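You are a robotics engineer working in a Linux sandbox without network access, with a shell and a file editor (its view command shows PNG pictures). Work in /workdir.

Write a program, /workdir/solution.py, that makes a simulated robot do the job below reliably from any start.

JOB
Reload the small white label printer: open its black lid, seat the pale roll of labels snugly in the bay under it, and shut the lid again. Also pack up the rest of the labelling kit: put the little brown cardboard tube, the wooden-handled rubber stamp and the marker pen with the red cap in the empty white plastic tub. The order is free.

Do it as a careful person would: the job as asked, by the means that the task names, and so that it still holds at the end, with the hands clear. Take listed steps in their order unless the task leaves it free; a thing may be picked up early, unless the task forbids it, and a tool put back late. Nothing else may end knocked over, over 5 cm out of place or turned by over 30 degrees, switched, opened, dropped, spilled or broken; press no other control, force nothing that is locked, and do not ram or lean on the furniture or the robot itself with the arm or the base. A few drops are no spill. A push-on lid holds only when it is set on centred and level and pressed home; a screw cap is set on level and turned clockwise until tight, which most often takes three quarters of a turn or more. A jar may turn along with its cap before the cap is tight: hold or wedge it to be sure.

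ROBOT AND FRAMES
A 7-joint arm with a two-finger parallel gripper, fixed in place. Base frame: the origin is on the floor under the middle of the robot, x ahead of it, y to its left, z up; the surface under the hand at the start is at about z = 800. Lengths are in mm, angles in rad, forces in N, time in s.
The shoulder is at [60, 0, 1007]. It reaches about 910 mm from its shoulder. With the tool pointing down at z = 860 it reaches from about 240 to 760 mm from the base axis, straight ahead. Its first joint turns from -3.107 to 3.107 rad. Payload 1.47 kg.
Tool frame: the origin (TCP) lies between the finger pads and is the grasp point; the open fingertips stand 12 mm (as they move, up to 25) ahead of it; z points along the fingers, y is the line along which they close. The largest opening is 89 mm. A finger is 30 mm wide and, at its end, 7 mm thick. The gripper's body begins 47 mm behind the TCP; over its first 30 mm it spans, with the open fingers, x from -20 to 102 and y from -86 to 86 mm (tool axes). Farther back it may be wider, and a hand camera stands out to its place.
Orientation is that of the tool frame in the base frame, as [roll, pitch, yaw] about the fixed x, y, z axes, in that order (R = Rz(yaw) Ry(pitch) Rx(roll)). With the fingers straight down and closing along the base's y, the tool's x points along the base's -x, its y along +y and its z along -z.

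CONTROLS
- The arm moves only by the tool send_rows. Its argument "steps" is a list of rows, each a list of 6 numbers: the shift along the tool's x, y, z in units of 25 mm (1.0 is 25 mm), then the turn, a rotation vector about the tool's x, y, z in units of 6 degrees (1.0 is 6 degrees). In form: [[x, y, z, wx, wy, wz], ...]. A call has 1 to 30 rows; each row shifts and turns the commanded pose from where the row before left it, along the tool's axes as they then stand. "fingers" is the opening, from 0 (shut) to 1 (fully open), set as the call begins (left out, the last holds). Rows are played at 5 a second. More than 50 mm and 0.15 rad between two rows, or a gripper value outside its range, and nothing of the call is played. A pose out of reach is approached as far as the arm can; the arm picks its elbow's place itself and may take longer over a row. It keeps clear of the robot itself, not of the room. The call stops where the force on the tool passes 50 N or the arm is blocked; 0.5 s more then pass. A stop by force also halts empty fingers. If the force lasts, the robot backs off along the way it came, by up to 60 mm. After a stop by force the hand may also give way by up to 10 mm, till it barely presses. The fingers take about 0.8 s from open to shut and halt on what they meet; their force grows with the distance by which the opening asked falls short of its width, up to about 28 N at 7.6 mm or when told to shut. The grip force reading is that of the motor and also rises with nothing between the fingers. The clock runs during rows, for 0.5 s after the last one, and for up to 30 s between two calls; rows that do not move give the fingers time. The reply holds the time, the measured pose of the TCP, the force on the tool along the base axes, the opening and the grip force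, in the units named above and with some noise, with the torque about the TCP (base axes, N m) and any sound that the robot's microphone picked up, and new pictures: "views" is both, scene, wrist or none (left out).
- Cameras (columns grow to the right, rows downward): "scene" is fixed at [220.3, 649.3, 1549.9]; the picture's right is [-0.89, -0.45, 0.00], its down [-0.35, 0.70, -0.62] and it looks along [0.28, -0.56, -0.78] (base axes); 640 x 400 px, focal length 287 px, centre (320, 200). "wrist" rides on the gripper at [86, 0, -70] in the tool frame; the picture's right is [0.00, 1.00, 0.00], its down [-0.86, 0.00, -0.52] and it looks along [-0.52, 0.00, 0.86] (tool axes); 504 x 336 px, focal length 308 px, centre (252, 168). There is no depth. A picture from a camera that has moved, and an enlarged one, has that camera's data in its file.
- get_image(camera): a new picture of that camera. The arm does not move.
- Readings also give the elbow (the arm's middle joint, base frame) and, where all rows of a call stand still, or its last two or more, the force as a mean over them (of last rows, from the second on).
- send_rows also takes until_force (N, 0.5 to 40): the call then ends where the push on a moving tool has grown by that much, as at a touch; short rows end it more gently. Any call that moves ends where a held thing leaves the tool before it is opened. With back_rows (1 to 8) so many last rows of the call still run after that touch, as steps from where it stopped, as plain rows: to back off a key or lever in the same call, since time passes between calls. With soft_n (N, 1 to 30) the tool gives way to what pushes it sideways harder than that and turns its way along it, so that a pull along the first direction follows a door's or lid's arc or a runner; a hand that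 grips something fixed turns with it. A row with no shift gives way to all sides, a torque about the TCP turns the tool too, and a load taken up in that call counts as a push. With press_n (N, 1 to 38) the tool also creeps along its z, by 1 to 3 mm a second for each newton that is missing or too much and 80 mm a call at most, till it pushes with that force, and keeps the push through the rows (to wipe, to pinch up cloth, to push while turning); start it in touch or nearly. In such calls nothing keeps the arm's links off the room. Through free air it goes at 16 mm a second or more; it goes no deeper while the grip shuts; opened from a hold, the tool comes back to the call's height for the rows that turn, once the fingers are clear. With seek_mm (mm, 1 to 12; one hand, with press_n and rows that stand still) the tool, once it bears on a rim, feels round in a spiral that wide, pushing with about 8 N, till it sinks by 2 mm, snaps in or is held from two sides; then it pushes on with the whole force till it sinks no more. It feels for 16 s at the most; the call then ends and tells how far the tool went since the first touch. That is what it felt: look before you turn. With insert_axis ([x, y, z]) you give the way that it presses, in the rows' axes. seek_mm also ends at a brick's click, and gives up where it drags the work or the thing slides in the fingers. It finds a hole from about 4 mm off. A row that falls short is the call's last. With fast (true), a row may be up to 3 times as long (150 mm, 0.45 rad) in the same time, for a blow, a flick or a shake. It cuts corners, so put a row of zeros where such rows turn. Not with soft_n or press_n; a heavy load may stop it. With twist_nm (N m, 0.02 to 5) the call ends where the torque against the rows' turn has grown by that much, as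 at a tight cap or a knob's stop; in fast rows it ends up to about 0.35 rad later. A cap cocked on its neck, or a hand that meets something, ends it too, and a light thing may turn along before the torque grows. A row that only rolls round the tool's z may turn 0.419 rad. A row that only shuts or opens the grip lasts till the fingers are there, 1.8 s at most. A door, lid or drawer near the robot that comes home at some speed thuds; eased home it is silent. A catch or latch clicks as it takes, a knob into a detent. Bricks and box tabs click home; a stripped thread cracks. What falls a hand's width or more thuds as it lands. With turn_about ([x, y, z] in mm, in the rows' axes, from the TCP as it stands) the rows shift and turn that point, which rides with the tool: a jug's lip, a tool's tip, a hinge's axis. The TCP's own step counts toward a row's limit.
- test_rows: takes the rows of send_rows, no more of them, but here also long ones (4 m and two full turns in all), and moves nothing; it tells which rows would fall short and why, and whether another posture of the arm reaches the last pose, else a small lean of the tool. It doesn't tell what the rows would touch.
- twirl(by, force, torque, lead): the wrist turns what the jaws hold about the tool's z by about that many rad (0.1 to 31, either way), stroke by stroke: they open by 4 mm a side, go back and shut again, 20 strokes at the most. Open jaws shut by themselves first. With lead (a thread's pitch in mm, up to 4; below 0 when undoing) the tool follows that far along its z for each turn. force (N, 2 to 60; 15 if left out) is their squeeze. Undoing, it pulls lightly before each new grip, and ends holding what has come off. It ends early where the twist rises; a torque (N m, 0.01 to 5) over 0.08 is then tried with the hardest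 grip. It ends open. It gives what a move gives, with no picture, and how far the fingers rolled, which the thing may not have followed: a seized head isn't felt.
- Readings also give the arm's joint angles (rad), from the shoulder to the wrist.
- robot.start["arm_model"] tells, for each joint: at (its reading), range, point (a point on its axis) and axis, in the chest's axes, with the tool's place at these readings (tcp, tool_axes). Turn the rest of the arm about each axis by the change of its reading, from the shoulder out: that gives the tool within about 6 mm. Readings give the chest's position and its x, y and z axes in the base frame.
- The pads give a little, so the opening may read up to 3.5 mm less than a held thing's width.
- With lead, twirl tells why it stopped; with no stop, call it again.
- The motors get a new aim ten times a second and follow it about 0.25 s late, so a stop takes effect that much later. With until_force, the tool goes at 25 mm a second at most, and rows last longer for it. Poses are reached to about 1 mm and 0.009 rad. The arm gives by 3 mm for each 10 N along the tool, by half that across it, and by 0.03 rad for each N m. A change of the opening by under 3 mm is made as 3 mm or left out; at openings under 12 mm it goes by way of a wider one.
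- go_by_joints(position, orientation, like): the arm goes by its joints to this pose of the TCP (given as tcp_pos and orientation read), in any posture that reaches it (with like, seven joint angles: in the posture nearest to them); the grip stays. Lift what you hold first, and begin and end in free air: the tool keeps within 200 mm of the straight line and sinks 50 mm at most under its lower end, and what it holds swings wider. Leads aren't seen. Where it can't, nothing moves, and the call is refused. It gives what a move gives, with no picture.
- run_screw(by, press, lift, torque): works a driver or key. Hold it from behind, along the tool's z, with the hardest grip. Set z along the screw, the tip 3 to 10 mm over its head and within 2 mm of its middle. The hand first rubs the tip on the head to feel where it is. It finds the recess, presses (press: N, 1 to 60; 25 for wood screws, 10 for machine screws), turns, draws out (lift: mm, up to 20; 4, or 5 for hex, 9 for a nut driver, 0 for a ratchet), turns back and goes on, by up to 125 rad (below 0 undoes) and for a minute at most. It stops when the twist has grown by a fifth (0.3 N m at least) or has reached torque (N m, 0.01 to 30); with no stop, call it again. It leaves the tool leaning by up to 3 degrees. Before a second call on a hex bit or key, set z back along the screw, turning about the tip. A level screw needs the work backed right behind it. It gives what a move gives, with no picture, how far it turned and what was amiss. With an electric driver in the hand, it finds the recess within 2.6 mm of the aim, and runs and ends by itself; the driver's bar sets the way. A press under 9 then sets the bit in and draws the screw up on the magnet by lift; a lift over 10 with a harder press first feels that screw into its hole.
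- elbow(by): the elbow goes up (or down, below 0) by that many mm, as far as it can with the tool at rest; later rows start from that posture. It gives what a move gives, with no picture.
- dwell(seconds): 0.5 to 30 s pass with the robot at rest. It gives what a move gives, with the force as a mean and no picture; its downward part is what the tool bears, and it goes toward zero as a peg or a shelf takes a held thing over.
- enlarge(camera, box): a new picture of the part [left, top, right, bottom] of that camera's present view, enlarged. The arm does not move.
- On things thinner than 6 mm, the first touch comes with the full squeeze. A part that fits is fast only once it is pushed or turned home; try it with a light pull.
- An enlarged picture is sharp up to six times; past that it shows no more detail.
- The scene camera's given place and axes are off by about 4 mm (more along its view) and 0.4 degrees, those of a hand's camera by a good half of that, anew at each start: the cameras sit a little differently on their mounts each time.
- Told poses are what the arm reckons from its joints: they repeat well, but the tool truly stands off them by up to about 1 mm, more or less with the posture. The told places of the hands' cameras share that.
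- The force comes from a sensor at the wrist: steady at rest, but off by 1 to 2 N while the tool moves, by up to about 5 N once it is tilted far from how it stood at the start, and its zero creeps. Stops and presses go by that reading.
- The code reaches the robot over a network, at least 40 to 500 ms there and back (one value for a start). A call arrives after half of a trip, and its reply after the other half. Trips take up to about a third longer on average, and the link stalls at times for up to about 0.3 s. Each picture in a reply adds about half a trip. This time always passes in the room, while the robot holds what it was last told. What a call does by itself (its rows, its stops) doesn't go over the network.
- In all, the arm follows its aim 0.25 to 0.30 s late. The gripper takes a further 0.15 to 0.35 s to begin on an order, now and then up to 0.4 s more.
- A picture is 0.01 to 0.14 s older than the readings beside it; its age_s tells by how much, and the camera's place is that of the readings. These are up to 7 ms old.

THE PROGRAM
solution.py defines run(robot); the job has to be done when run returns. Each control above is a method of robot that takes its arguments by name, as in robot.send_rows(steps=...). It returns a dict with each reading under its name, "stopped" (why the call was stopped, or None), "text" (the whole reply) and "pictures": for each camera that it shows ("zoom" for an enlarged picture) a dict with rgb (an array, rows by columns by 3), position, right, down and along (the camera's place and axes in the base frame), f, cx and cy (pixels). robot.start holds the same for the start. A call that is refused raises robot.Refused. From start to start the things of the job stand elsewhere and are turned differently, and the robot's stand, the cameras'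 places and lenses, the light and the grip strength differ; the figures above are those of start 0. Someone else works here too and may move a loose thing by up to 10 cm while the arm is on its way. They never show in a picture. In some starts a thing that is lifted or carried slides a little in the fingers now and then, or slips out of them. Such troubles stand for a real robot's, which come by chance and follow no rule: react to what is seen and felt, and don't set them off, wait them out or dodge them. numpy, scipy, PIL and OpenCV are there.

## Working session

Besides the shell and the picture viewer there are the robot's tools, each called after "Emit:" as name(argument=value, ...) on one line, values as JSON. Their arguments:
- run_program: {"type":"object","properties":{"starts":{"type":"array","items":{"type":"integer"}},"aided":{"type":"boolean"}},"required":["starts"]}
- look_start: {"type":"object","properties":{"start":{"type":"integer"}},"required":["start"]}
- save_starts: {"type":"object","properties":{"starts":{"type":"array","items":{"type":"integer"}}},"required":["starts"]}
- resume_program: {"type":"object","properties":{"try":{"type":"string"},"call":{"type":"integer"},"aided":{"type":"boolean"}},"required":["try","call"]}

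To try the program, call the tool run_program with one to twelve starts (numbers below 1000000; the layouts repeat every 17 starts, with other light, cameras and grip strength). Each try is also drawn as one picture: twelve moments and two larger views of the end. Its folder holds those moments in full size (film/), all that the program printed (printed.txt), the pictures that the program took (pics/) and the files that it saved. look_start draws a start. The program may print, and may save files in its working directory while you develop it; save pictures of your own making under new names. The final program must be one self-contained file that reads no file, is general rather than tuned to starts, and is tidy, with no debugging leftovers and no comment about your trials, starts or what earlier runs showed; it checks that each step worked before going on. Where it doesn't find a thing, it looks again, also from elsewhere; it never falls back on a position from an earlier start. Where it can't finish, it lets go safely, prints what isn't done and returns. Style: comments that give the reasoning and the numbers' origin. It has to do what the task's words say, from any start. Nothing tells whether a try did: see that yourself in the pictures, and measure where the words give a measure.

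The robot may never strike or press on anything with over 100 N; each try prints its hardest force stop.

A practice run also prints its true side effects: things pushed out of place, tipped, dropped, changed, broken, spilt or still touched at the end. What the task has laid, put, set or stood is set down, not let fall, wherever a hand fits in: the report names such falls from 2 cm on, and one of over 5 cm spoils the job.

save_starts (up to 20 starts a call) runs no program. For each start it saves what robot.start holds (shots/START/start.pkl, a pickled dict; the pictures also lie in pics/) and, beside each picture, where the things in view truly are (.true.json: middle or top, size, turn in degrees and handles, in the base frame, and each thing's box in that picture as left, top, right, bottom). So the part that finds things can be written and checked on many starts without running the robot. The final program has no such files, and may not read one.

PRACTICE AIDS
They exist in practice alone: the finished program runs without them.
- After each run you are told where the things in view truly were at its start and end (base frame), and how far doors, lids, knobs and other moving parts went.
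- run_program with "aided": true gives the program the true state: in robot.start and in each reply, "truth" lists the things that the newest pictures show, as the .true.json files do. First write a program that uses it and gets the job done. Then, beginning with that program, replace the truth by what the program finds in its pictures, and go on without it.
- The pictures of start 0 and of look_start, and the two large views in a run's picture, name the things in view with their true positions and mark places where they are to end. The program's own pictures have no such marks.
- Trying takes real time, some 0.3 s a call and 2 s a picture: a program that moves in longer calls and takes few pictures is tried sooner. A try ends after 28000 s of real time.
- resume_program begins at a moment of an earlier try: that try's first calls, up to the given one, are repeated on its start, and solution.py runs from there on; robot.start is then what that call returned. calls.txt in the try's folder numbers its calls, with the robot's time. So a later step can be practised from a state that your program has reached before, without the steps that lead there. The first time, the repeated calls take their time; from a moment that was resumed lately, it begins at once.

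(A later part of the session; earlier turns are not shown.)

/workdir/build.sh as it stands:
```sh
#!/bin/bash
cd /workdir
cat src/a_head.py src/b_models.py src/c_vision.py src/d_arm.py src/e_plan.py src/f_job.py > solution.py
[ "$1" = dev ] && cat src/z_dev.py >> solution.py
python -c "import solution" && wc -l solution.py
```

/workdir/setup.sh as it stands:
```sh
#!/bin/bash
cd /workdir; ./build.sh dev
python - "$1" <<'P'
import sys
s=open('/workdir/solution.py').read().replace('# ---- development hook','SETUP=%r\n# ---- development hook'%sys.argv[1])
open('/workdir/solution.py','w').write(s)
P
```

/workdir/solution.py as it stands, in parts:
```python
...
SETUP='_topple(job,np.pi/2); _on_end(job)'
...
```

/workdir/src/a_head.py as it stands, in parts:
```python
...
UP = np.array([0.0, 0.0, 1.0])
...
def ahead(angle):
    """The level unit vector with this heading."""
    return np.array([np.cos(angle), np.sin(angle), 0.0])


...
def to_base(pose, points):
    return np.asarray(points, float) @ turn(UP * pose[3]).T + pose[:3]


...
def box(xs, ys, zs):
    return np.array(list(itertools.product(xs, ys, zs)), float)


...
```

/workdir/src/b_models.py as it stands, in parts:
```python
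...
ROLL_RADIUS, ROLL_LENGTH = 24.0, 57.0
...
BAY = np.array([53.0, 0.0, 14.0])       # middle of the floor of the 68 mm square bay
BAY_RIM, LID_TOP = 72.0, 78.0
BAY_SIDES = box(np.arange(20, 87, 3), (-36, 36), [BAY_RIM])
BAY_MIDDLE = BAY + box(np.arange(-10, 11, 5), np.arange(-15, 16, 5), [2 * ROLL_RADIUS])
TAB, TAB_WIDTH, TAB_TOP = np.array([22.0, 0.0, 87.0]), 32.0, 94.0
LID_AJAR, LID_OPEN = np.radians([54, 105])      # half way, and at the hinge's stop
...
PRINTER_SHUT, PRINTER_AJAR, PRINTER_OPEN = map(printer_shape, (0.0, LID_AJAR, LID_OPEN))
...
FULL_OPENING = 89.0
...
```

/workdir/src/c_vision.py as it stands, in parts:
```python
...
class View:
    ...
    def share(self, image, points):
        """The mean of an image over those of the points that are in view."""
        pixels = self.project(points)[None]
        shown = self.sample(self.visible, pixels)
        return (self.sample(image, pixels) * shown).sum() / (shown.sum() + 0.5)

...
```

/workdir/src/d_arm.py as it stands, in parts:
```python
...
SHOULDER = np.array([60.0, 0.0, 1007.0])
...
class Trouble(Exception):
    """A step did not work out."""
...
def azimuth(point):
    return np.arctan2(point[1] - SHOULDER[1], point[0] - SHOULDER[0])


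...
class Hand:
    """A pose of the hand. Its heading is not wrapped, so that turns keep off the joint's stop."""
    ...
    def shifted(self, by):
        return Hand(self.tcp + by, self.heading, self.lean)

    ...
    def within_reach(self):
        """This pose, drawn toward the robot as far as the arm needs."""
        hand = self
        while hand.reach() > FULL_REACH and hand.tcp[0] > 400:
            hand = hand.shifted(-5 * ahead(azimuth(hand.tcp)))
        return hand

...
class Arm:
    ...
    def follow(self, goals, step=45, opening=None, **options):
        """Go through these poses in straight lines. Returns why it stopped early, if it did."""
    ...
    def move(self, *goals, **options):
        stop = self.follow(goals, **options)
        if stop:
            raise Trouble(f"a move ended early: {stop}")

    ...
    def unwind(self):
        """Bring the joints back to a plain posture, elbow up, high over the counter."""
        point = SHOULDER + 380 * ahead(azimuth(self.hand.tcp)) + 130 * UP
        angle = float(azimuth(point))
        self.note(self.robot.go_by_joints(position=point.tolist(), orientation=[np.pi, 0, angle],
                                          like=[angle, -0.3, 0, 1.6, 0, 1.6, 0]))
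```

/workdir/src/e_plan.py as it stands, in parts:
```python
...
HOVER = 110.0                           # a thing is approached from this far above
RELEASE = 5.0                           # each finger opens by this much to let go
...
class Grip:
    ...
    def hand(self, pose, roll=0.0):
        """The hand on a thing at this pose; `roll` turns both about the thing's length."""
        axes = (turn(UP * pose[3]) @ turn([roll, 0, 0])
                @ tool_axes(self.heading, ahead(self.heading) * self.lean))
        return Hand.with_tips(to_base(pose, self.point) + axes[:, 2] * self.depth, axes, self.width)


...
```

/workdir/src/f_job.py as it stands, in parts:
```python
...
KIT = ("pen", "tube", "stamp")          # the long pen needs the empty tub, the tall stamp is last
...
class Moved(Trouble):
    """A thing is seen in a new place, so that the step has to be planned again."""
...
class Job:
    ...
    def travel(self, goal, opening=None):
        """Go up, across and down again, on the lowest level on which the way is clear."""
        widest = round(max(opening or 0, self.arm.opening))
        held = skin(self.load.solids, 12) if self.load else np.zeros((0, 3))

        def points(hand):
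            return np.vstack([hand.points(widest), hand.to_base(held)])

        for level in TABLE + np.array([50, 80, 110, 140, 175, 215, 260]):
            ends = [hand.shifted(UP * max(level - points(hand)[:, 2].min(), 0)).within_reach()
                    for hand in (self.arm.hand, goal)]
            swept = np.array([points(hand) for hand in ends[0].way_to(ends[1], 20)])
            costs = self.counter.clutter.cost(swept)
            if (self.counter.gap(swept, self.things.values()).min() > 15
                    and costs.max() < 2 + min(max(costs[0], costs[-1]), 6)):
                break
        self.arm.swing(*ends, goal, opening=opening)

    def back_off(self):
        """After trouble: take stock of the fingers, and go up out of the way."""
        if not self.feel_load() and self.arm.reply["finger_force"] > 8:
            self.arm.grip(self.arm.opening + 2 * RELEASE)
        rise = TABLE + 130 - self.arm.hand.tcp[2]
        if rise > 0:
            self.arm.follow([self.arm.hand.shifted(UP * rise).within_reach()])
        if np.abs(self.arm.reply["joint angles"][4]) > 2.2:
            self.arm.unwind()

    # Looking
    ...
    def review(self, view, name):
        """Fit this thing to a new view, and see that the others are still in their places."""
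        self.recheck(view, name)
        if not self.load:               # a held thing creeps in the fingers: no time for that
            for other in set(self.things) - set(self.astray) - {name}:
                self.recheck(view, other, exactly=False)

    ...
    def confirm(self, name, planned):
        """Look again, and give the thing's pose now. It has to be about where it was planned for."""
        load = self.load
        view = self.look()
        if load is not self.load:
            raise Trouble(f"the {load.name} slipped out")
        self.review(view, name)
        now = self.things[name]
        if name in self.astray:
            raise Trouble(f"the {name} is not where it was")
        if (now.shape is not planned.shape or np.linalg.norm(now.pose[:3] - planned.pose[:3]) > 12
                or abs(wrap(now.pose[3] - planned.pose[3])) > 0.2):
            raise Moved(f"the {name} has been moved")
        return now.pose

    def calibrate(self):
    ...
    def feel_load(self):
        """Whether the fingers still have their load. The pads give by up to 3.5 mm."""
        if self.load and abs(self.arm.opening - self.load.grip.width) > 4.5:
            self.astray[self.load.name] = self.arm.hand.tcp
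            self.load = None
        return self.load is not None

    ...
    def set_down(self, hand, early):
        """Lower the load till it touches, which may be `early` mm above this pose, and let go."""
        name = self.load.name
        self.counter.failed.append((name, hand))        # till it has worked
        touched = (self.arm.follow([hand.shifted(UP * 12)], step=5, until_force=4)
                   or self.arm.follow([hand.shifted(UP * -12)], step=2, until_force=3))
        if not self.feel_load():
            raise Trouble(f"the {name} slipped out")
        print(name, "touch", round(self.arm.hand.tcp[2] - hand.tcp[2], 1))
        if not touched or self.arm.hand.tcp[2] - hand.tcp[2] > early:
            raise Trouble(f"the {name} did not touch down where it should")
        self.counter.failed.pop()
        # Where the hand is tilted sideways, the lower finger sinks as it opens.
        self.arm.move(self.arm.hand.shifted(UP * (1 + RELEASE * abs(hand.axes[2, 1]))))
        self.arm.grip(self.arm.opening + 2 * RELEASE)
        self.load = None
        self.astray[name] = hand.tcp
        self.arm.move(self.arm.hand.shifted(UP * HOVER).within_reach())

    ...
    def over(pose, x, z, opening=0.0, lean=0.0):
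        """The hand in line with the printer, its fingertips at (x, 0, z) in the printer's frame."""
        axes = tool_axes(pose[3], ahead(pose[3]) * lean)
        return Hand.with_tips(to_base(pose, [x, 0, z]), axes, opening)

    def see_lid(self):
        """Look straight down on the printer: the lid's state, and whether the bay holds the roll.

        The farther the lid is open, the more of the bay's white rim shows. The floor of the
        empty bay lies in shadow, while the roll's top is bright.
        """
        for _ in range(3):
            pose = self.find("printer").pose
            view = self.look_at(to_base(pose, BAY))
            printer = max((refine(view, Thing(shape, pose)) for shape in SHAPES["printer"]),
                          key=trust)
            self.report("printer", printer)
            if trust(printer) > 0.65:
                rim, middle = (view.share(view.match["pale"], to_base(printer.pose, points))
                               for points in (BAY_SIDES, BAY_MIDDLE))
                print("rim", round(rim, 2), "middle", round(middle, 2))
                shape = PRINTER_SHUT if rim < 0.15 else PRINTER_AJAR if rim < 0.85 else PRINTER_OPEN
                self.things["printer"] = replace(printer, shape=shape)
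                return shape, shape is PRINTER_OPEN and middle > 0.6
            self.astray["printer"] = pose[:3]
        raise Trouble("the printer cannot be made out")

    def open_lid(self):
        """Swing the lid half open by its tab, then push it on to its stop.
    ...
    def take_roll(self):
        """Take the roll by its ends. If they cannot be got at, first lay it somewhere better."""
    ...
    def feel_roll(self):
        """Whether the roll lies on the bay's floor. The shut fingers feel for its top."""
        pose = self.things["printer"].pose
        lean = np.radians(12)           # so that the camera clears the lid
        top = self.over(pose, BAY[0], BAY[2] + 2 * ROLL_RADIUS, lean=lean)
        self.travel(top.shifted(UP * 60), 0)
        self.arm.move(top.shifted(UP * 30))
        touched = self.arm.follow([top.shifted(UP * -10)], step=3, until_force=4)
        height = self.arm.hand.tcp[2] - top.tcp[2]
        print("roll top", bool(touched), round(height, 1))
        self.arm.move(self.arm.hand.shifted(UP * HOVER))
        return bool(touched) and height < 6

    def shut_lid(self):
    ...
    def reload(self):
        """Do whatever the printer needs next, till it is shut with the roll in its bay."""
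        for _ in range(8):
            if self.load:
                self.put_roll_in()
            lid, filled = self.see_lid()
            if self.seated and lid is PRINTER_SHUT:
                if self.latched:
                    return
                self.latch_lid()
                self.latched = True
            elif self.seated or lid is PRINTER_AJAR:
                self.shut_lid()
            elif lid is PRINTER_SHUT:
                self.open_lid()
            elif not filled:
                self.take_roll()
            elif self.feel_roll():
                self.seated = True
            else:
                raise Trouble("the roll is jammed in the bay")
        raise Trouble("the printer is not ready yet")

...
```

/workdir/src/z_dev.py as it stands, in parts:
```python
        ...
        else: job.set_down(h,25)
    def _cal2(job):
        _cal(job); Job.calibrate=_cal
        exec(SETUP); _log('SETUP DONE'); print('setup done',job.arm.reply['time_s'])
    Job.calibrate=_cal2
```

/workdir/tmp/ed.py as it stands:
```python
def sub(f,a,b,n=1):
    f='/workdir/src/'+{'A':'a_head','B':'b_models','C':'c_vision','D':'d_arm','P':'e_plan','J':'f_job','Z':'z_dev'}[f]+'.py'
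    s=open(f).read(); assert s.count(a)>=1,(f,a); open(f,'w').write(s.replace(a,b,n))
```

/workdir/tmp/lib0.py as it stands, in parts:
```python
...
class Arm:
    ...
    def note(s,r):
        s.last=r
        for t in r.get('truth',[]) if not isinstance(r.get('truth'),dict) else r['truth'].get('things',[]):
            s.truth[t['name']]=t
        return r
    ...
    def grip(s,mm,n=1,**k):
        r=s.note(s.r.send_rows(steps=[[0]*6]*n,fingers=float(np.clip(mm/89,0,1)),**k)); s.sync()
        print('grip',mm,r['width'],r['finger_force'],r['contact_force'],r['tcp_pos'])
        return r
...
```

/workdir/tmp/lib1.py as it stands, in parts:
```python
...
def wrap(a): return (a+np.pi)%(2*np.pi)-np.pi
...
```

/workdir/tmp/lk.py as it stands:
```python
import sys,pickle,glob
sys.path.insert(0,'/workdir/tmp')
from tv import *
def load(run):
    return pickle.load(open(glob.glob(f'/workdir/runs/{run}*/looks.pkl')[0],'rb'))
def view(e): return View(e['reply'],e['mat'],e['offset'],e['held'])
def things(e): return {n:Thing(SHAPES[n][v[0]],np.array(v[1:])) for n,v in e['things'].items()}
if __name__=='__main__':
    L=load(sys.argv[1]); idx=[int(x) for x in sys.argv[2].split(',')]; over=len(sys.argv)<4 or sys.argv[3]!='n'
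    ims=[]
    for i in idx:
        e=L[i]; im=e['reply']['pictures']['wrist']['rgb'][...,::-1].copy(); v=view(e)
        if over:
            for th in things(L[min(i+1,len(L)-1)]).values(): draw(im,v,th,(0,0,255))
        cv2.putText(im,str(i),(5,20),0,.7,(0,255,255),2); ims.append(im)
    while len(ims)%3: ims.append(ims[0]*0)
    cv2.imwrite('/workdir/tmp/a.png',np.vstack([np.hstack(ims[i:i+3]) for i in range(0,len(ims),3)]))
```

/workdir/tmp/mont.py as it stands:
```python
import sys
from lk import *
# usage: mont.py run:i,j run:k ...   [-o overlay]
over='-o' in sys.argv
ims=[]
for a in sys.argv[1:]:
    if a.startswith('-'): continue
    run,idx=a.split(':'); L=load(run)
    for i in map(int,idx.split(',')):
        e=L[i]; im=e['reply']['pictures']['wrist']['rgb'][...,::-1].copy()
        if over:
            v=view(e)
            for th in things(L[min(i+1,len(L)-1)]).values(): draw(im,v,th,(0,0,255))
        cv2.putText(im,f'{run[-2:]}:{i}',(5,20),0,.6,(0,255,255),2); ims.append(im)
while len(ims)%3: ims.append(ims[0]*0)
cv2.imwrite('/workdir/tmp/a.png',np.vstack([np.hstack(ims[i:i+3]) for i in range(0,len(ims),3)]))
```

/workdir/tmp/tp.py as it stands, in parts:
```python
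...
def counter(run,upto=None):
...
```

```bash
cd /workdir/runs && grep -n "^t3[34][0-9]\|^t4[1-4][0-9]" 025_start50/log.txt | cut -c1-200; cd ../tmp; python - <<'E'
from lk import *
L=load('025_start50'); print([(i,round(e['reply']['time_s'])) for i,e in enumerate(L) if 230<e['reply']['time_s']<460])
L=load('025_start39'); print([(i,e['load']) for i,e in enumerate(L) if e['load']])
E
```

```text
293:t332.4 tcp[ 513.2  -37.2 1046.6] h45 l[22. 22.] F[0.7, -0.1, 1.0] w88.8 g0.0 q[ 0.7  0.5 -1.4  1.7 -2.1 -1.4  1.4] 
294:t333.2 tcp[ 513.2  -37.  1046.8] h45 l[22. 22.] F[0.6, 0.1, 0.9] w88.8 g0.0 q[ 0.7  0.5 -1.4  1.7 -2.1 -1.4  1.4] 
297:t334.8 tcp[ 512.8  -36.9 1046.9] h45 l[22. 22.] F[0.4, 0.0, 0.8] w88.8 g0.0 q[ 0.3  0.3 -0.9  1.7 -2.4 -1.2  1.6]  out of reach, approached as far as the arm can=row 1
298:t338.6 tcp[ 443.   259.1 1045.1] h-0 l[31.  0.] F[1.2, 0.2, 0.6] w88.4 g0.1 q[ 1.8  1.1 -2.   1.8 -2.  -1.3  2.9] 
299:t340.2 tcp[ 442.5  260.6 1045.4] h-0 l[31.  0.] F[1.0, 0.4, 0.7] w88.8 g0.1 q[ 1.8  1.1 -2.   1.8 -2.  -1.3  2.9] 
302:t341.6 tcp[ 442.8  260.5 1045.2] h-0 l[31.  0.] F[1.0, 0.5, 0.5] w88.4 g0.2 q[ 1.9  0.9 -1.9  1.8 -2.3 -1.1  3.1]  out of reach, approached as far as the arm can=row 1
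303:t346.2 tcp[474.9 254.6 972.1] h106 l[-26.  24.] F[-0.8, 0.0, 1.4] w69.6 g0.1 q[ 0.1  1.   0.6  0.8 -3.1 -1.6  1.8]  out of reach, approached as far as the arm can=row 18 (row 18: joint 5, 6 at its
304:t347.1 tcp[474.6 255.  972.1] h106 l[-26.  24.] F[-0.8, -0.2, 1.3] w69.6 g0.0 q[ 0.1  1.   0.6  0.8 -3.  -1.6  1.8]  out of reach, approached as far as the arm can=row 1
305:t347.9 tcp[474.1 255.1 970. ] h108 l[-27.  25.] F[-1.2, 0.2, 1.0] w69.6 g0.1 q[ 0.1  1.   0.6  0.8 -3.  -1.7  1.8]  out of reach, approached as far as the arm can=row 1 (row 1: joint 5, 6 at its e
364:t411.6 tcp[ 443.3  259.1 1045.8] h0 l[31.  0.] F[1.2, 0.0, 0.4] w88.4 g0.0 q[ 0.1 -0.4  0.6  2.4 -0.1  0.7  0.7] 
365:t412.5 tcp[ 443.2  259.2 1045.8] h0 l[31.  0.] F[1.1, 0.1, 0.4] w88.4 g0.1 q[ 0.1 -0.4  0.6  2.4 -0.1  0.7  0.7] 
368:t419.2 tcp[490.1 255.6 945.2] h158 l[-54.  22.] F[-2.0, 0.1, 2.0] w69.6 g0.0 q[-0.   0.8  0.4  1.2  0.4  2.  -2.3] 
369:t420.2 tcp[490.1 255.5 945. ] h157 l[-53.  22.] F[-1.9, 0.1, 1.9] w69.6 g0.0 q[-0.   0.8  0.4  1.2  0.4  2.  -2.3] 
372:t421.4 tcp[490.5 257.7 875.7] h162 l[-55.  19.] F[-1.5, 0.4, 2.2] w69.6 g0.1 q[ 0.   1.   0.4  1.1  0.3  1.9 -2.4] 
373:t422.2 tcp[490.1 257.5 875.3] h162 l[-55.  18.] F[-2.1, 0.1, 1.6] w69.6 g0.1 q[ 0.   1.   0.4  1.1  0.3  1.9 -2.4] 
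376:t424.6 tcp[492.9 257.3 835.3] h166 l[-57.  14.] F[-1.8, 0.1, 1.5] w69.6 g0.1 q[ 0.1  1.1  0.4  1.   0.2  1.9 -2.5] 
377:t426.8 tcp[492.8 257.1 835.2] h166 l[-57.  14.] F[-1.8, 0.0, 1.6] w47.5 g27.6 q[ 0.1  1.1  0.4  1.   0.2  1.9 -2.5] 
378:t428.0 tcp[492.3 257.2 865.7] h166 l[-56.  14.] F[-1.8, 0.0, 0.5] w47.5 g27.3 q[ 0.1  1.   0.4  1.   0.2  2.  -2.4] 
379:t433.5 tcp[488.5 240.4 885.1] h0 l[-32.   0.] F[-1.1, 0.1, 0.2] w47.5 g27.6 q[ 0.5  0.6 -0.2  1.5  0.3  1.6  0.3] 
380:t435.8 tcp[485.6 238.9 845.7] h0 l[-32.  -0.] F[-1.4, 0.2, -0.2] w47.5 g27.0 q[ 0.6  0.6 -0.2  1.5  0.3  1.5  0.3] 
381:t437.9 tcp[486.2 240.2 836.6] h-0 l[-32.   0.] F[-1.1, 0.4, 0.9] w47.5 g27.9 q[ 0.6  0.6 -0.2  1.5  0.3  1.5  0.3] stopped in row 8: the force on the tool changed by as much a stopped in row 8=the
382:t438.7 tcp[486.3 239.9 837. ] h-0 l[-32.   0.] F[-1.5, 0.2, -0.1] w47.5 g27.9 q[ 0.6  0.6 -0.2  1.5  0.3  1.5  0.3] 
383:t440.8 tcp[486.4 239.9 837.1] h-0 l[-32.   0.] F[-1.2, 0.2, 0.8] w58.1 g0.0 q[ 0.6  0.6 -0.2  1.5  0.3  1.5  0.3] 
384:t442.0 tcp[486.5 240.2 948. ] h-0 l[-32.   0.] F[-1.5, 0.3, 0.3] w57.8 g0.1 q[ 0.6  0.5 -0.2  1.4  0.3  1.8  0.3] 
385:t445.6 tcp[ 671.8  -57.6 1045.1] h0 l[30. -0.] F[0.8, 0.0, 0.5] w88.8 g0.1 q[ 0.3  0.1 -0.4  1.9  0.2  0.6 -0.2] 
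386:t446.4 tcp[ 671.8  -57.3 1045. ] h0 l[30. -0.] F[0.8, 0.1, 0.3] w88.8 g0.0 q[ 0.3  0.1 -0.4  1.9  0.2  0.6 -0.2] 
389:t448.3 tcp[ 675.   -13.6 1155.7] h0 l[32.  0.] F[0.9, 0.0, 0.4] w88.8 g0.2 q[ 0.3  0.1 -0.4  1.6  0.1  0.9 -0.1] 
390:t449.1 tcp[ 674.9  -13.4 1155.3] h0 l[32.  0.] F[0.8, 0.1, 0.5] w88.8 g0.2 q[ 0.3  0.1 -0.4  1.6  0.1  0.9 -0.1] 
[(42, 233), (43, 237), (44, 249), (45, 253), (46, 257), (47, 259), (48, 282), (49, 286), (50, 289), (51, 293), (52, 298), (53, 304), (54, 311), (55, 315), (56, 320), (57, 325), (58, 327), (59, 333), (60, 340), (61, 358), (62, 362), (63, 367), (64, 369), (65, 377), (66, 380), (67, 384), (68, 386), (69, 392), (70, 397), (71, 402), (72, 404), (73, 409), (74, 412), (75, 420), (76, 422), (77, 446), (78, 449), (79, 452), (80, 455), (81, 459)]
[(80, 'pen'), (81, 'pen'), (86, 'tube'), (87, 'tube'), (92, 'stamp'), (93, 'stamp'), (103, 'roll')]
```

```bash
cd /workdir/tmp && cat > qs.py <<'E'
import sys,re,numpy as np
for run in sys.argv[1:]:
    Q=np.array([np.fromstring(m,sep=' ') for m in re.findall(r' q\[([^\]]*)\]',open(f'/workdir/runs/{run}/log.txt').read())])
    print(run,'min',Q.min(0),'max',Q.max(0))
E
python qs.py $(cd ../runs; ls -d 022_* 023_* 024_*); python mont.py 025_start39:91,93,94 025_start50:41,42,76
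```

```text
022_start34 min [-3.  -1.  -0.4  0.9 -1.1  0.6 -2.1] max [0.5 1.1 2.9 2.8 0.7 2.  2.5]
022_start36 min [-1.  -0.6 -0.3  0.9 -0.6  0.5 -2.5] max [0.2 0.8 1.1 2.7 0.6 2.  2.5]
022_start40 min [-0.9 -0.6 -0.2  1.  -1.1  0.4 -2.3] max [0.7 0.8 1.3 2.7 0.7 1.9 2.8]
022_start44 min [-0.7 -1.1 -0.8  1.  -0.8  0.2 -2.6] max [1.6 1.  1.  2.6 0.6 2.  2.2]
023_start35 min [-1.1 -0.6 -0.6  1.  -0.9  0.5 -2. ] max [1.3 0.9 1.4 2.8 0.4 1.9 2.2]
023_start37 min [-0.9 -0.7 -0.3  1.  -0.8  0.5 -2.5] max [0.7 0.9 1.2 2.7 0.6 1.9 2. ]
023_start38 min [-0.5 -0.7 -0.2  0.9 -0.8  0.3 -2.4] max [0.8 0.9 1.  2.6 0.7 1.9 2.3]
023_start39 min [-0.6 -0.5 -0.6  1.  -0.9  0.3 -1.9] max [1.2 0.9 1.1 2.6 0.5 1.9 2.3]
023_start41 min [-0.6 -0.7 -0.6  1.  -0.7  0.3 -2.4] max [1.2 0.9 1.1 2.6 0.7 1.9 2.2]
023_start42 min [-0.3 -0.6 -0.5  1.  -0.6  0.6 -1.9] max [1.2 0.7 0.9 2.8 0.4 1.9 2.2]
024_start43 min [-0.4 -0.6 -0.7  1.  -0.6  0.5 -2.6] max [1.2 0.7 0.9 2.7 0.5 2.  2.1]
024_start45 min [-3.1 -1.5  0.1  0.9 -0.8  0.6 -1.9] max [0.1 1.  3.  2.6 1.6 2.1 2.3]
024_start46 min [-1.4 -0.7 -0.9  1.  -0.7  0.5 -2.1] max [1.1 0.9 1.2 2.7 1.  2.  2.3]
024_start47 min [-1.  -0.7 -0.3  0.9 -1.   0.1 -2.4] max [0.5 1.  1.1 2.9 0.5 2.  2.5]
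024_start48 min [-1.4 -1.  -0.3  0.9 -0.7  0.  -2. ] max [0.8 0.6 1.3 2.9 0.6 1.9 2.4]
024_start49 min [-0.8 -0.6 -0.3  1.  -0.7  0.5 -2.5] max [0.7 0.7 1.4 2.8 0.5 1.9 2.1]
024_start50 min [-0.4 -0.6 -0.8  1.  -0.6  0.3 -2.4] max [1.2 0.8 1.  2.6 0.5 1.9 2.1]
```

View /workdir/tmp/a.png

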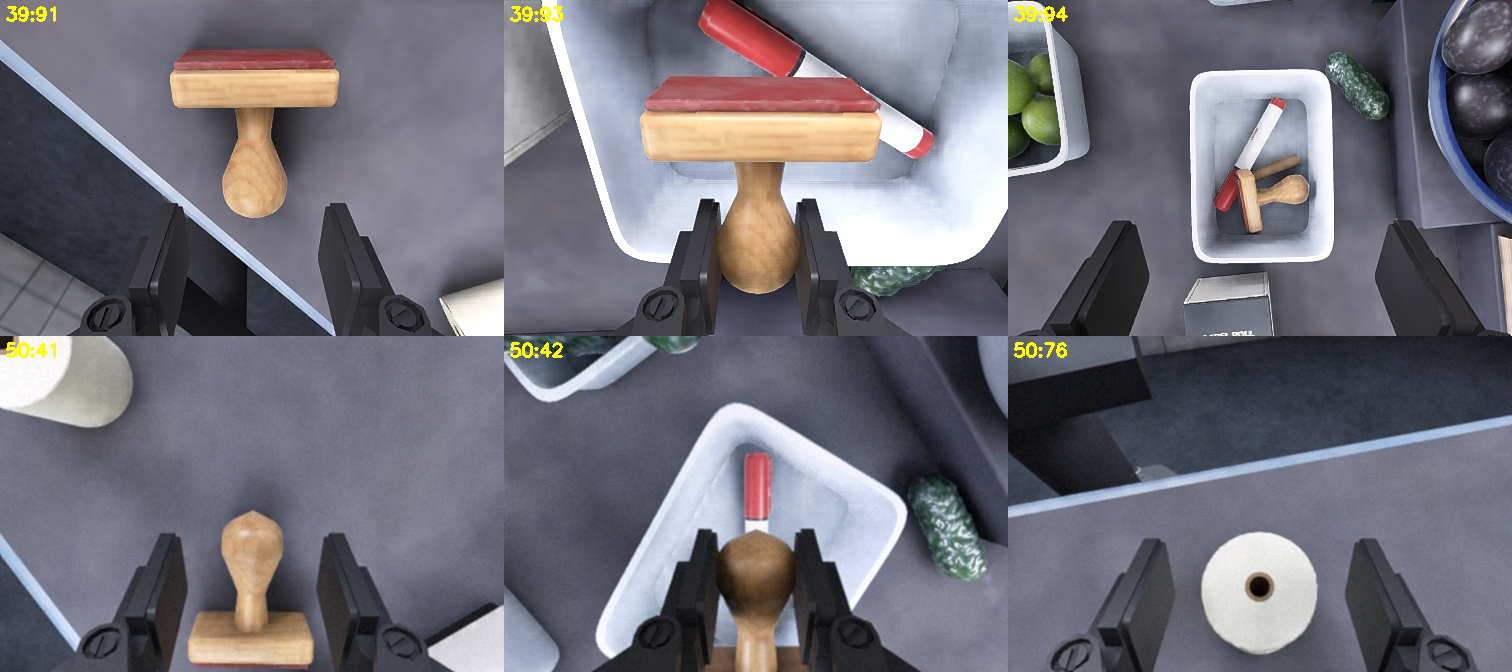

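```bash
cd /workdir/tmp && python - <<'E'
from ed import sub
sub('D','''        """Bring the joints back to a plain posture, elbow up, high over the counter."""
        point = SHOULDER + 380 * ahead(azimuth(self.hand.tcp)) + 130 * UP
        angle = float(azimuth(point))
        self.note(self.robot.go_by_joints(position=point.tolist(), orientation=[np.pi, 0, angle],
                                          like=[angle, -0.3, 0, 1.6, 0, 1.6, 0]))
''','''        """Get back to the plain posture if shoulder or wrist has flipped over.

        They can flip when they pass through their straight position, and then soon meet a stop.
        The change is made high over the mat, with the upper arm upright so that it sweeps little.
        """
        joints = self.reply["joint angles"]
        if max(abs(joints[2]), abs(joints[4])) < 2.0 and joints[5] > -0.3:
            return
        angle = float(np.clip(azimuth(self.hand.tcp), 0.2, 0.6))
        point = SHOULDER + 430 * ahead(angle) + 160 * UP
        raised = self.hand.shifted(UP * (point - self.hand.tcp)).within_reach()
        self.follow([raised, replace(raised, tcp=point)])
        with suppress(self.robot.Refused):
            self.note(self.robot.go_by_joints(
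                position=point.tolist(), orientation=[np.pi, 0.0, angle],
                like=[angle, -0.1, 0.0, 1.6, 0.0, 1.6, 0.0]))
''')
sub('J','''        widest = round(''','''        if not self.load:
            self.arm.unwind()
        widest = round(''')
sub('J','''        if np.abs(self.arm.reply["joint angles"][4]) > 2.2:
            self.arm.unwind()
''','''        self.arm.unwind()
''')
sub('J','''        if (now.shape is not planned.shape or np.linalg.norm(now.pose[:3] - planned.pose[:3]) > 12
                or abs(wrap(now.pose[3] - planned.pose[3])) > 0.2):
            raise Moved(f"the {name} has been moved")
        return now.pose
''','''        change = now.pose - planned.pose
        change[3] = wrap(change[3], now.shape.period)
        if now.shape is not planned.shape or np.linalg.norm(change[:3]) > 12 or abs(change[3]) > 0.2:
            raise Moved(f"the {name} has been moved")
        return planned.pose + change
''')
sub('J','''        """Look straight down on the printer: the lid's state, and whether the bay holds the roll.

        The farther the lid is open, the more of the bay's white rim shows. The floor of the
        empty bay lies in shadow, while the roll's top is bright.
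        """''','''        """The lid's state. The farther it is open, the more of the bay's white rim shows."""''')
sub('J','''                rim, middle = (view.share(view.match["pale"], to_base(printer.pose, points))
                               for points in (BAY_SIDES, BAY_MIDDLE))
                print("rim", round(rim, 2), "middle", round(middle, 2))
''','''                rim = view.share(view.match["pale"], to_base(printer.pose, BAY_SIDES))
                print("rim", round(rim, 2), end="; ")
''')
sub('J','return shape, shape is PRINTER_OPEN and middle > 0.6','return shape')
sub('B','''BAY_MIDDLE = BAY + box(np.arange(-10, 11, 5), np.arange(-15, 16, 5), [2 * ROLL_RADIUS])
''','')
sub('J','''        self.travel(top.shifted(UP * 60), 0)
        self.arm.move(top.shifted(UP * 30))
        touched = self.arm.follow([top.shifted(UP * -10)], step=3, until_force=4)
        height = self.arm.hand.tcp[2] - top.tcp[2]
        print("roll top", bool(touched), round(height, 1))
        self.arm.move(self.arm.hand.shifted(UP * HOVER))
        return bool(touched) and height < 6
''','''        self.travel(top.shifted(UP * 70), 0)    # a roll that lay on the rim would be 58 mm higher
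        touched = self.arm.follow([top.shifted(UP * -6)], step=3, until_force=4)
        height = self.arm.hand.tcp[2] - top.tcp[2]
        print("roll top", bool(touched), round(height, 1))
        self.arm.move(top.shifted(UP * HOVER))
        if height > 6:
            self.square_roll()
            raise Trouble("the roll was caught on the bay's rim")
        return bool(touched)

    def square_roll(self):
        """A roll that has slipped may hang askew in the bay. Squeezed straight, it slides in."""
        on_rim = self.over(self.things["printer"].pose, BAY[0] - 3, BAY_RIM + 3, ROLL_LENGTH)
        self.arm.grip(FULL_OPENING)
        self.arm.move(on_rim, until_force=4)
        self.arm.grip(ROLL_LENGTH)
        self.arm.grip(ROLL_LENGTH + 2 * RELEASE)
''')
sub('J','''            lid, filled = self.see_lid()''','''            lid = self.see_lid()''')
sub('J','''            elif not filled:
                self.take_roll()
            elif self.feel_roll():
                self.seated = True
            else:
                raise Trouble("the roll is jammed in the bay")
''','''            elif "roll" in self.astray and self.feel_roll():
                self.seated = True
            else:
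                self.take_roll()
''')
sub('J','''print(name, "touch", round(self.arm.hand.tcp[2] - hand.tcp[2], 1))''','''print(name, "touch", round(self.arm.hand.tcp[2] - hand.tcp[2], 1), end="; ")''')
sub('Z','''    def _cal2(job):''','''    def _drop(job,dy,dx=0,yaw=0):
        job.see_lid(); job.open_lid(); job.see_lid()
        for _ in range(3):
            try: job.take_roll(); break
            except Trouble: job.back_off()
        p=job.things['printer'].pose
        h=job.over(p,BAY[0]-3+dx,BAY_RIM+55,ROLL_LENGTH).shifted(dy*ahead(p[3]+np.pi/2)); h=Hand(h.tcp,h.heading+yaw,h.lean)
        job.travel(h); job.arm.grip(70); job.feel_load()
    def _cal2(job):''')
sub('Z','''    Job.calibrate=_cal2
''','''    Job.calibrate=_cal2
    if 'NOKIT' in SETUP: KIT=()
''')
E
/workdir/setup.sh "k=int(job.things['printer'].pose[0]//20)%4; print('case',k); _drop(job,*[(25,),(0,-8,.7),(40,),(15,)][k]) #NOKIT"; cd /workdir; python -c "
for s,x in ((39,469),(50,486),(49,416),(43,434),(46,446)): print(s,x//20%4)"
```

```text
1582 solution.py
39 3
50 0
49 0
43 1
46 2
```

Emit:
run_program(starts=[39,50,43,46], aided=true)

```text
start 39: the program ran to its end; ended at 555 s after 242 calls; force stops 0; side effects: none; picture: runs/026_start39/film.png
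truly, at the start (base frame, mm): label roll lid middle [518.0, 114.0, 876.0], turned to -0.0 degrees (shut 0.0, open 105.0); label roll middle [480.0, 288.0, 824.0], turned 101.0 degrees; spent roll core middle [607.0, 205.0, 806.0], turned 53.0 degrees; empty white tub middle [681.0, 86.0, 830.0], turned 1.0 degrees; rubber stamp middle [437.0, 476.0, 839.0], turned -33.0 degrees; marker pen middle [354.0, 539.0, 809.0], turned -66.0 degrees
truly, at the end (base frame, mm): label roll lid middle [571.0, 123.0, 917.0], turned to 101.8 degrees (shut 0.0, open 105.0); label roll middle [523.0, 109.0, 842.0], turned -146.0 degrees; spent roll core middle [607.0, 205.0, 806.0], turned 53.0 degrees; empty white tub middle [681.0, 86.0, 830.0], turned 1.0 degrees; rubber stamp middle [437.0, 476.0, 839.0], turned -33.0 degrees; marker pen middle [354.0, 539.0, 809.0], turned -66.0 degrees; label printer middle [470.0, 111.0, 836.0], turned -83.0 degrees; avocado middle [679.0, -102.0, 942.0], turned -132.0 degrees; avocado middle [728.0, -76.0, 921.0], turned 118.0 degrees; dark cucumber middle [768.0, -17.0, 817.0], turned 41.0 degrees; deep enamel bowl middle [737.0, -143.0, 898.0], turned 96.0 degrees; lime tub middle [744.0, 367.0, 835.0], turned 99.0 degrees; lettuce middle [513.0, -262.0, 920.0], turned 96.0 degrees; cucumber tub middle [919.0, 77.0, 828.0], turned 97.0 degrees
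truly, parts that move: label roll lid turns from 0 (shut) to 105 (open) degrees: -0 at the start, -0 to 101.8 on the way, 101.8 at the end
case 3
rim 0.01; rim 0.99; setup done 127.9
rim 0.99; roll top True 12.1
155 s: the roll was caught on the bay's rim
rim 0.99; roll top True 12.2
181 s: the roll was caught on the bay's rim
rim 0.99; roll top True 12.1
207 s: the roll was caught on the bay's rim
rim 0.99; roll top True 12.2
234 s: the roll was caught on the bay's rim
rim 0.99; roll top True 12.1
260 s: the roll was caught on the bay's rim
rim 0.99; roll top True 12.1
286 s: the roll was caught on the bay's rim
rim 0.99; roll top True 12.2
313 s: the roll was caught on the bay's rim
rim 0.99; roll top True 12.0
343 s: the roll was caught on the bay's rim
rim 0.99; roll top True 12.3
372 s: the roll was caught on the bay's rim
rim 0.99; roll top True 11.8
398 s: the roll was caught on the bay's rim
rim 0.99; roll top True 12.1
424 s: the roll was caught on the bay's rim
rim 0.99; roll top True 11.8
450 s: the roll was caught on the bay's rim
rim 0.99; roll top True 11.9
476 s: the roll was caught on the bay's rim
rim 0.99; roll top True 12.2
502 s: the roll was caught on the bay's rim
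rim 0.99; roll top True 12.0
528 s: the roll was caught on the bay's rim
rim 0.99; roll top True 11.9
554 s: the roll was caught on the bay's rim
Not done: the printer is not reloaded and shut

start 50: the program ran to its end; ended at 574 s after 241 calls; force stops 0; side effects: none; picture: runs/026_start50/film.png
truly, at the start (base frame, mm): label roll lid middle [535.0, -8.0, 876.0], turned to -0.0 degrees (shut 0.0, open 105.0); label roll middle [487.0, 215.0, 824.0], turned 101.0 degrees; label roll bay top [539.0, -9.0, 814.0], turned -96.0 degrees; spent roll core middle [588.0, 248.0, 806.0], turned 81.0 degrees; empty white tub middle [710.0, -57.0, 830.0], turned -70.0 degrees; rubber stamp middle [451.0, 87.0, 839.0], turned 140.0 degrees; marker pen middle [466.0, 417.0, 809.0], turned -33.0 degrees; label printer middle [486.0, -3.0, 836.0], turned -96.0 degrees
truly, at the end (base frame, mm): label roll lid middle [588.0, -18.0, 916.0], turned to 103.3 degrees (shut 0.0, open 105.0); label roll middle [541.0, -11.0, 842.0], turned 169.0 degrees; label roll bay top [539.0, -12.0, 814.0], turned -97.0 degrees; spent roll core middle [588.0, 248.0, 806.0], turned 81.0 degrees; empty white tub middle [710.0, -57.0, 830.0], turned -70.0 degrees; rubber stamp middle [451.0, 87.0, 839.0], turned 140.0 degrees; marker pen middle [466.0, 417.0, 809.0], turned -33.0 degrees; label printer middle [486.0, -5.0, 836.0], turned -97.0 degrees; avocado middle [649.0, -253.0, 942.0], turned -144.0 degrees; avocado middle [702.0, -237.0, 921.0], turned 106.0 degrees; avocado middle [690.0, -257.0, 977.0], turned 74.0 degrees; avocado middle [741.0, -222.0, 955.0], turned 85.0 degrees; lime middle [780.0, 138.0, 829.0], turned 167.0 degrees; avocado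 middle [727.0, -271.0, 958.0], turned 75.0 degrees; lime middle [775.0, 197.0, 828.0], turned -148.0 degrees; avocado middle [670.0, -318.0, 955.0], turned 95.0 degrees
truly, parts that move: label roll lid turns from 0 (shut) to 105 (open) degrees: -0 at the start, -0 to 103.3 on the way, 103.3 at the end; water mister trigger turns from 0 (shut) to 20 (open) degrees: -0 at the start, -0 to -0 on the way, -0 at the end
case 0
rim 0.0; rim 0.99; setup done 137.8
rim 0.99; roll top True 11.8
167 s: the roll was caught on the bay's rim
rim 0.99; roll top True 11.9
194 s: the roll was caught on the bay's rim
rim 0.99; roll top True 11.9
220 s: the roll was caught on the bay's rim
rim 0.99; roll top True 11.6
247 s: the roll was caught on the bay's rim
rim 0.99; roll top True 12.0
273 s: the roll was caught on the bay's rim
rim 0.99; roll top True 11.9
299 s: the roll was caught on the bay's rim
rim 0.99; roll top True 12.0
325 s: the roll was caught on the bay's rim
rim 0.99; roll top True 11.9
352 s: the roll was caught on the bay's rim
rim 0.99; roll top True 12.0
381 s: the roll was caught on the bay's rim
rim 0.99; roll top True 11.9
408 s: the roll was caught on the bay's rim
rim 0.99; roll top True 11.9
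434 s: the roll was caught on the bay's rim
rim 0.99; roll top True 11.8
460 s: the roll was caught on the bay's rim
rim 0.99; roll top True 12.0
487 s: the roll was caught on the bay's rim
rim 0.99; roll top True 11.8
514 s: the roll was caught on the bay's rim
rim 0.99; roll top True 11.9
546 s: the roll was caught on the bay's rim
rim 0.99; roll top True 11.9
573 s: the roll was caught on the bay's rim
Not done: the printer is not reloaded and shut

start 43: the program ran to its end; ended at 563 s after 239 calls; force stops 0; side effects: none; picture: runs/026_start43/film.png
truly, at the start (base frame, mm): label roll lid middle [484.0, 56.0, 876.0], turned to -0.0 degrees (shut 0.0, open 105.0); label roll middle [362.0, 240.0, 824.0], turned -88.0 degrees; spent roll core middle [505.0, -44.0, 806.0], turned -98.0 degrees; empty white tub middle [638.0, 25.0, 830.0], turned 6.0 degrees; rubber stamp middle [472.0, 447.0, 839.0], turned 72.0 degrees; marker pen middle [504.0, 194.0, 809.0], turned 85.0 degrees; label printer middle [434.0, 56.0, 836.0], turned -90.0 degrees; avocado middle [625.0, -174.0, 942.0], turned -137.0 degrees; avocado middle [593.0, -222.0, 953.0], turned 122.0 degrees; avocado middle [666.0, -173.0, 977.0], turned 81.0 degrees; avocado middle [676.0, -152.0, 921.0], turned 113.0 degrees; avocado middle [712.0, -133.0, 955.0], turned 91.0 degrees; avocado middle [654.0, -236.0, 955.0], turned 102.0 degrees; lettuce middle [446.0, -318.0, 920.0], turned 90.0 degrees; avocado middle [704.0, -183.0, 958.0], turned 82.0 degrees; avocado middle [622.0, -227.0, 905.0], turned -78.0 degrees
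truly, at the end (base frame, mm): label roll lid middle [538.0, 58.0, 917.0], turned to 102.8 degrees (shut 0.0, open 105.0); label roll middle [492.0, 53.0, 842.0], turned 20.0 degrees; label roll bay top [488.0, 58.0, 814.0], turned -89.0 degrees; spent roll core middle [505.0, -44.0, 806.0], turned -98.0 degrees; empty white tub middle [638.0, 25.0, 830.0], turned 6.0 degrees; rubber stamp middle [472.0, 447.0, 839.0], turned 72.0 degrees; marker pen middle [504.0, 194.0, 809.0], turned 85.0 degrees; label printer middle [435.0, 57.0, 836.0], turned -89.0 degrees; avocado middle [676.0, -152.0, 921.0], turned 113.0 degrees; avocado middle [712.0, -133.0, 955.0], turned 91.0 degrees; lime middle [711.0, 230.0, 829.0], turned 173.0 degrees; dark cucumber middle [753.0, -86.0, 817.0], turned 60.0 degrees; avocado middle [704.0, -183.0, 958.0], turned 82.0 degrees; lime middle [699.0, 288.0, 828.0], turned -141.0 degrees; lime middle [741.0, 260.0, 856.0], turned -169.0 degrees; deep enamel bowl middle [679.0, -219.0, 898.0], turned 90.0 degrees
truly, parts that move: label roll lid turns from 0 (shut) to 105 (open) degrees: -0 at the start, -0 to 102.8 on the way, 102.8 at the end; water mister trigger turns from 0 (shut) to 20 (open) degrees: -0 at the start, -0 to -0 on the way, -0 at the end
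case 1
rim 0.0; rim 0.99; setup done 132.6
rim 0.99; roll top True 12.1
161 s: the roll was caught on the bay's rim
rim 0.99; roll top True 12.5
188 s: the roll was caught on the bay's rim
rim 0.99; roll top True 12.3
214 s: the roll was caught on the bay's rim
rim 0.99; roll top True 12.3
240 s: the roll was caught on the bay's rim
rim 0.99; roll top True 12.3
267 s: the roll was caught on the bay's rim
rim 0.99; roll top True 12.4
293 s: the roll was caught on the bay's rim
rim 0.99; roll top True 12.2
320 s: the roll was caught on the bay's rim
rim 0.99; roll top True 12.3
346 s: the roll was caught on the bay's rim
rim 0.99; roll top True 12.3
375 s: the roll was caught on the bay's rim
rim 0.99; roll top True 12.2
402 s: the roll was caught on the bay's rim
rim 0.99; roll top True 12.1
428 s: the roll was caught on the bay's rim
rim 0.99; roll top True 12.0
454 s: the roll was caught on the bay's rim
rim 0.99; roll top True 12.3
481 s: the roll was caught on the bay's rim
rim 0.99; roll top True 12.2
508 s: the roll was caught on the bay's rim
rim 0.99; roll top True 12.1
536 s: the roll was caught on the bay's rim
rim 0.99; roll top True 12.3
562 s: the roll was caught on the bay's rim
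Not done: the printer is not reloaded and shut

start 46: the program ran to its end; ended at 586 s after 249 calls; force stops 0; side effects: none; picture: runs/026_start46/film.png
truly, at the start (base frame, mm): label roll lid middle [495.0, 3.0, 876.0], turned to -0.0 degrees (shut 0.0, open 105.0); label roll middle [441.0, 108.0, 824.0], turned 132.0 degrees; spent roll core middle [625.0, 322.0, 806.0], turned 100.0 degrees; empty white tub middle [652.0, -10.0, 830.0], turned 116.0 degrees; rubber stamp middle [347.0, 248.0, 839.0], turned 69.0 degrees; marker pen middle [560.0, 425.0, 809.0], turned 64.0 degrees; label printer middle [446.0, 7.0, 836.0], turned -94.0 degrees; avocado middle [582.0, -283.0, 953.0], turned 118.0 degrees; avocado middle [617.0, -237.0, 942.0], turned -142.0 degrees; lettuce middle [427.0, -366.0, 920.0], turned 86.0 degrees; avocado middle [658.0, -240.0, 977.0], turned 76.0 degrees; avocado middle [640.0, -302.0, 955.0], turned 97.0 degrees; avocado middle [669.0, -220.0, 921.0], turned 108.0 degrees; avocado middle [707.0, -204.0, 955.0], turned 87.0 degrees; avocado middle [695.0, -253.0, 958.0], turned 77.0 degrees; deep enamel bowl middle [667.0, -287.0, 898.0], turned 86.0 degrees
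truly, at the end (base frame, mm): label roll lid middle [548.0, 0.0, 917.0], turned to 102.1 degrees (shut 0.0, open 105.0); label roll middle [507.0, -7.0, 842.0], turned -147.0 degrees; spent roll core middle [625.0, 322.0, 806.0], turned 100.0 degrees; empty white tub middle [652.0, -10.0, 830.0], turned 116.0 degrees; rubber stamp middle [347.0, 248.0, 839.0], turned 69.0 degrees; marker pen middle [560.0, 425.0, 809.0], turned 64.0 degrees; label printer middle [446.0, 7.0, 836.0], turned -94.0 degrees; dark cucumber middle [714.0, 110.0, 817.0], turned 178.0 degrees; avocado middle [617.0, -237.0, 942.0], turned -142.0 degrees; avocado middle [669.0, -220.0, 921.0], turned 108.0 degrees; avocado middle [658.0, -240.0, 977.0], turned 76.0 degrees; avocado middle [707.0, -204.0, 955.0], turned 87.0 degrees; lime middle [735.0, 158.0, 829.0], turned 169.0 degrees; avocado middle [695.0, -253.0, 958.0], turned 77.0 degrees; lime middle [728.0, 217.0, 828.0], turned -146.0 degrees; lime middle [768.0, 185.0, 856.0], turned -173.0 degrees
truly, parts that move: label roll lid turns from 0 (shut) to 105 (open) degrees: -0 at the start, -0 to 102.1 on the way, 102.1 at the end; water mister trigger turns from 0 (shut) to 20 (open) degrees: -0 at the start, -0 to -0 on the way, -0 at the end
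case 2
rim 0.0; rim 0.99; setup done 148.2
rim 0.99; roll top True 12.0
177 s: the roll was caught on the bay's rim
rim 0.99; roll top True 12.2
203 s: the roll was caught on the bay's rim
rim 0.99; roll top True 12.0
230 s: the roll was caught on the bay's rim
rim 0.99; roll top True 12.1
257 s: the roll was caught on the bay's rim
rim 0.99; roll top True 12.0
284 s: the roll was caught on the bay's rim
rim 0.99; roll top True 12.2
311 s: the roll was caught on the bay's rim
rim 0.99; roll top True 12.2
337 s: the roll was caught on the bay's rim
rim 0.98; roll top True 12.1
364 s: the roll was caught on the bay's rim
rim 0.99; roll top True 12.3
393 s: the roll was caught on the bay's rim
rim 0.98; roll top True 12.2
420 s: the roll was caught on the bay's rim
rim 0.99; roll top True 12.0
447 s: the roll was caught on the bay's rim
rim 0.99; roll top True 12.2
474 s: the roll was caught on the bay's rim
rim 0.99; roll top True 12.1
502 s: the roll was caught on the bay's rim
rim 0.97; roll top True 12.0
529 s: the roll was caught on the bay's rim
rim 0.97; roll top True 12.0
557 s: the roll was caught on the bay's rim
rim 0.99; roll top True 12.1
585 s: the roll was caught on the bay's rim
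Not done: the printer is not reloaded and shut
```

```bash
cd /workdir/tmp && python - <<'E'
from lk import *
s=''
for r in ('026_start39','026_start50','026_start43'):
    L=load(r); i=[i for i,e in enumerate(L) if 'label roll' in e['truth'] and e['truth']['label roll']['centre'][2]>830][0]; s+=f'{r}:{i},{i+1} '
    print(L[i]['truth']['label roll'])
open('args','w').write(s)
E
python mont.py $(cat args); grep -rhi "goal" ../start0/pics/*.json ../shots/0/pics/*.json | head; ls ../start0/pics ../pics | head -20
```

```text
{'name': 'label roll', 'centre': [516.0, 107.0, 842.0], 'size': [57.0, 48.0, 48.0], 'yaw': -145.0, 'tilt': 90, 'foot_top_z': [814.0, 871.0]}
{'name': 'label roll', 'centre': [530.0, -10.0, 842.0], 'size': [57.0, 48.0, 48.0], 'yaw': 172.0, 'tilt': 90, 'foot_top_z': [814.0, 871.0]}
{'name': 'label roll', 'centre': [484.0, 51.0, 842.0], 'size': [57.0, 48.0, 48.0], 'yaw': 26.0, 'tilt': 90, 'foot_top_z': [814.0, 871.0]}
../pics:

../start0/pics:
000_scene.json
000_scene.png
000_wrist.json
000_wrist.png
```

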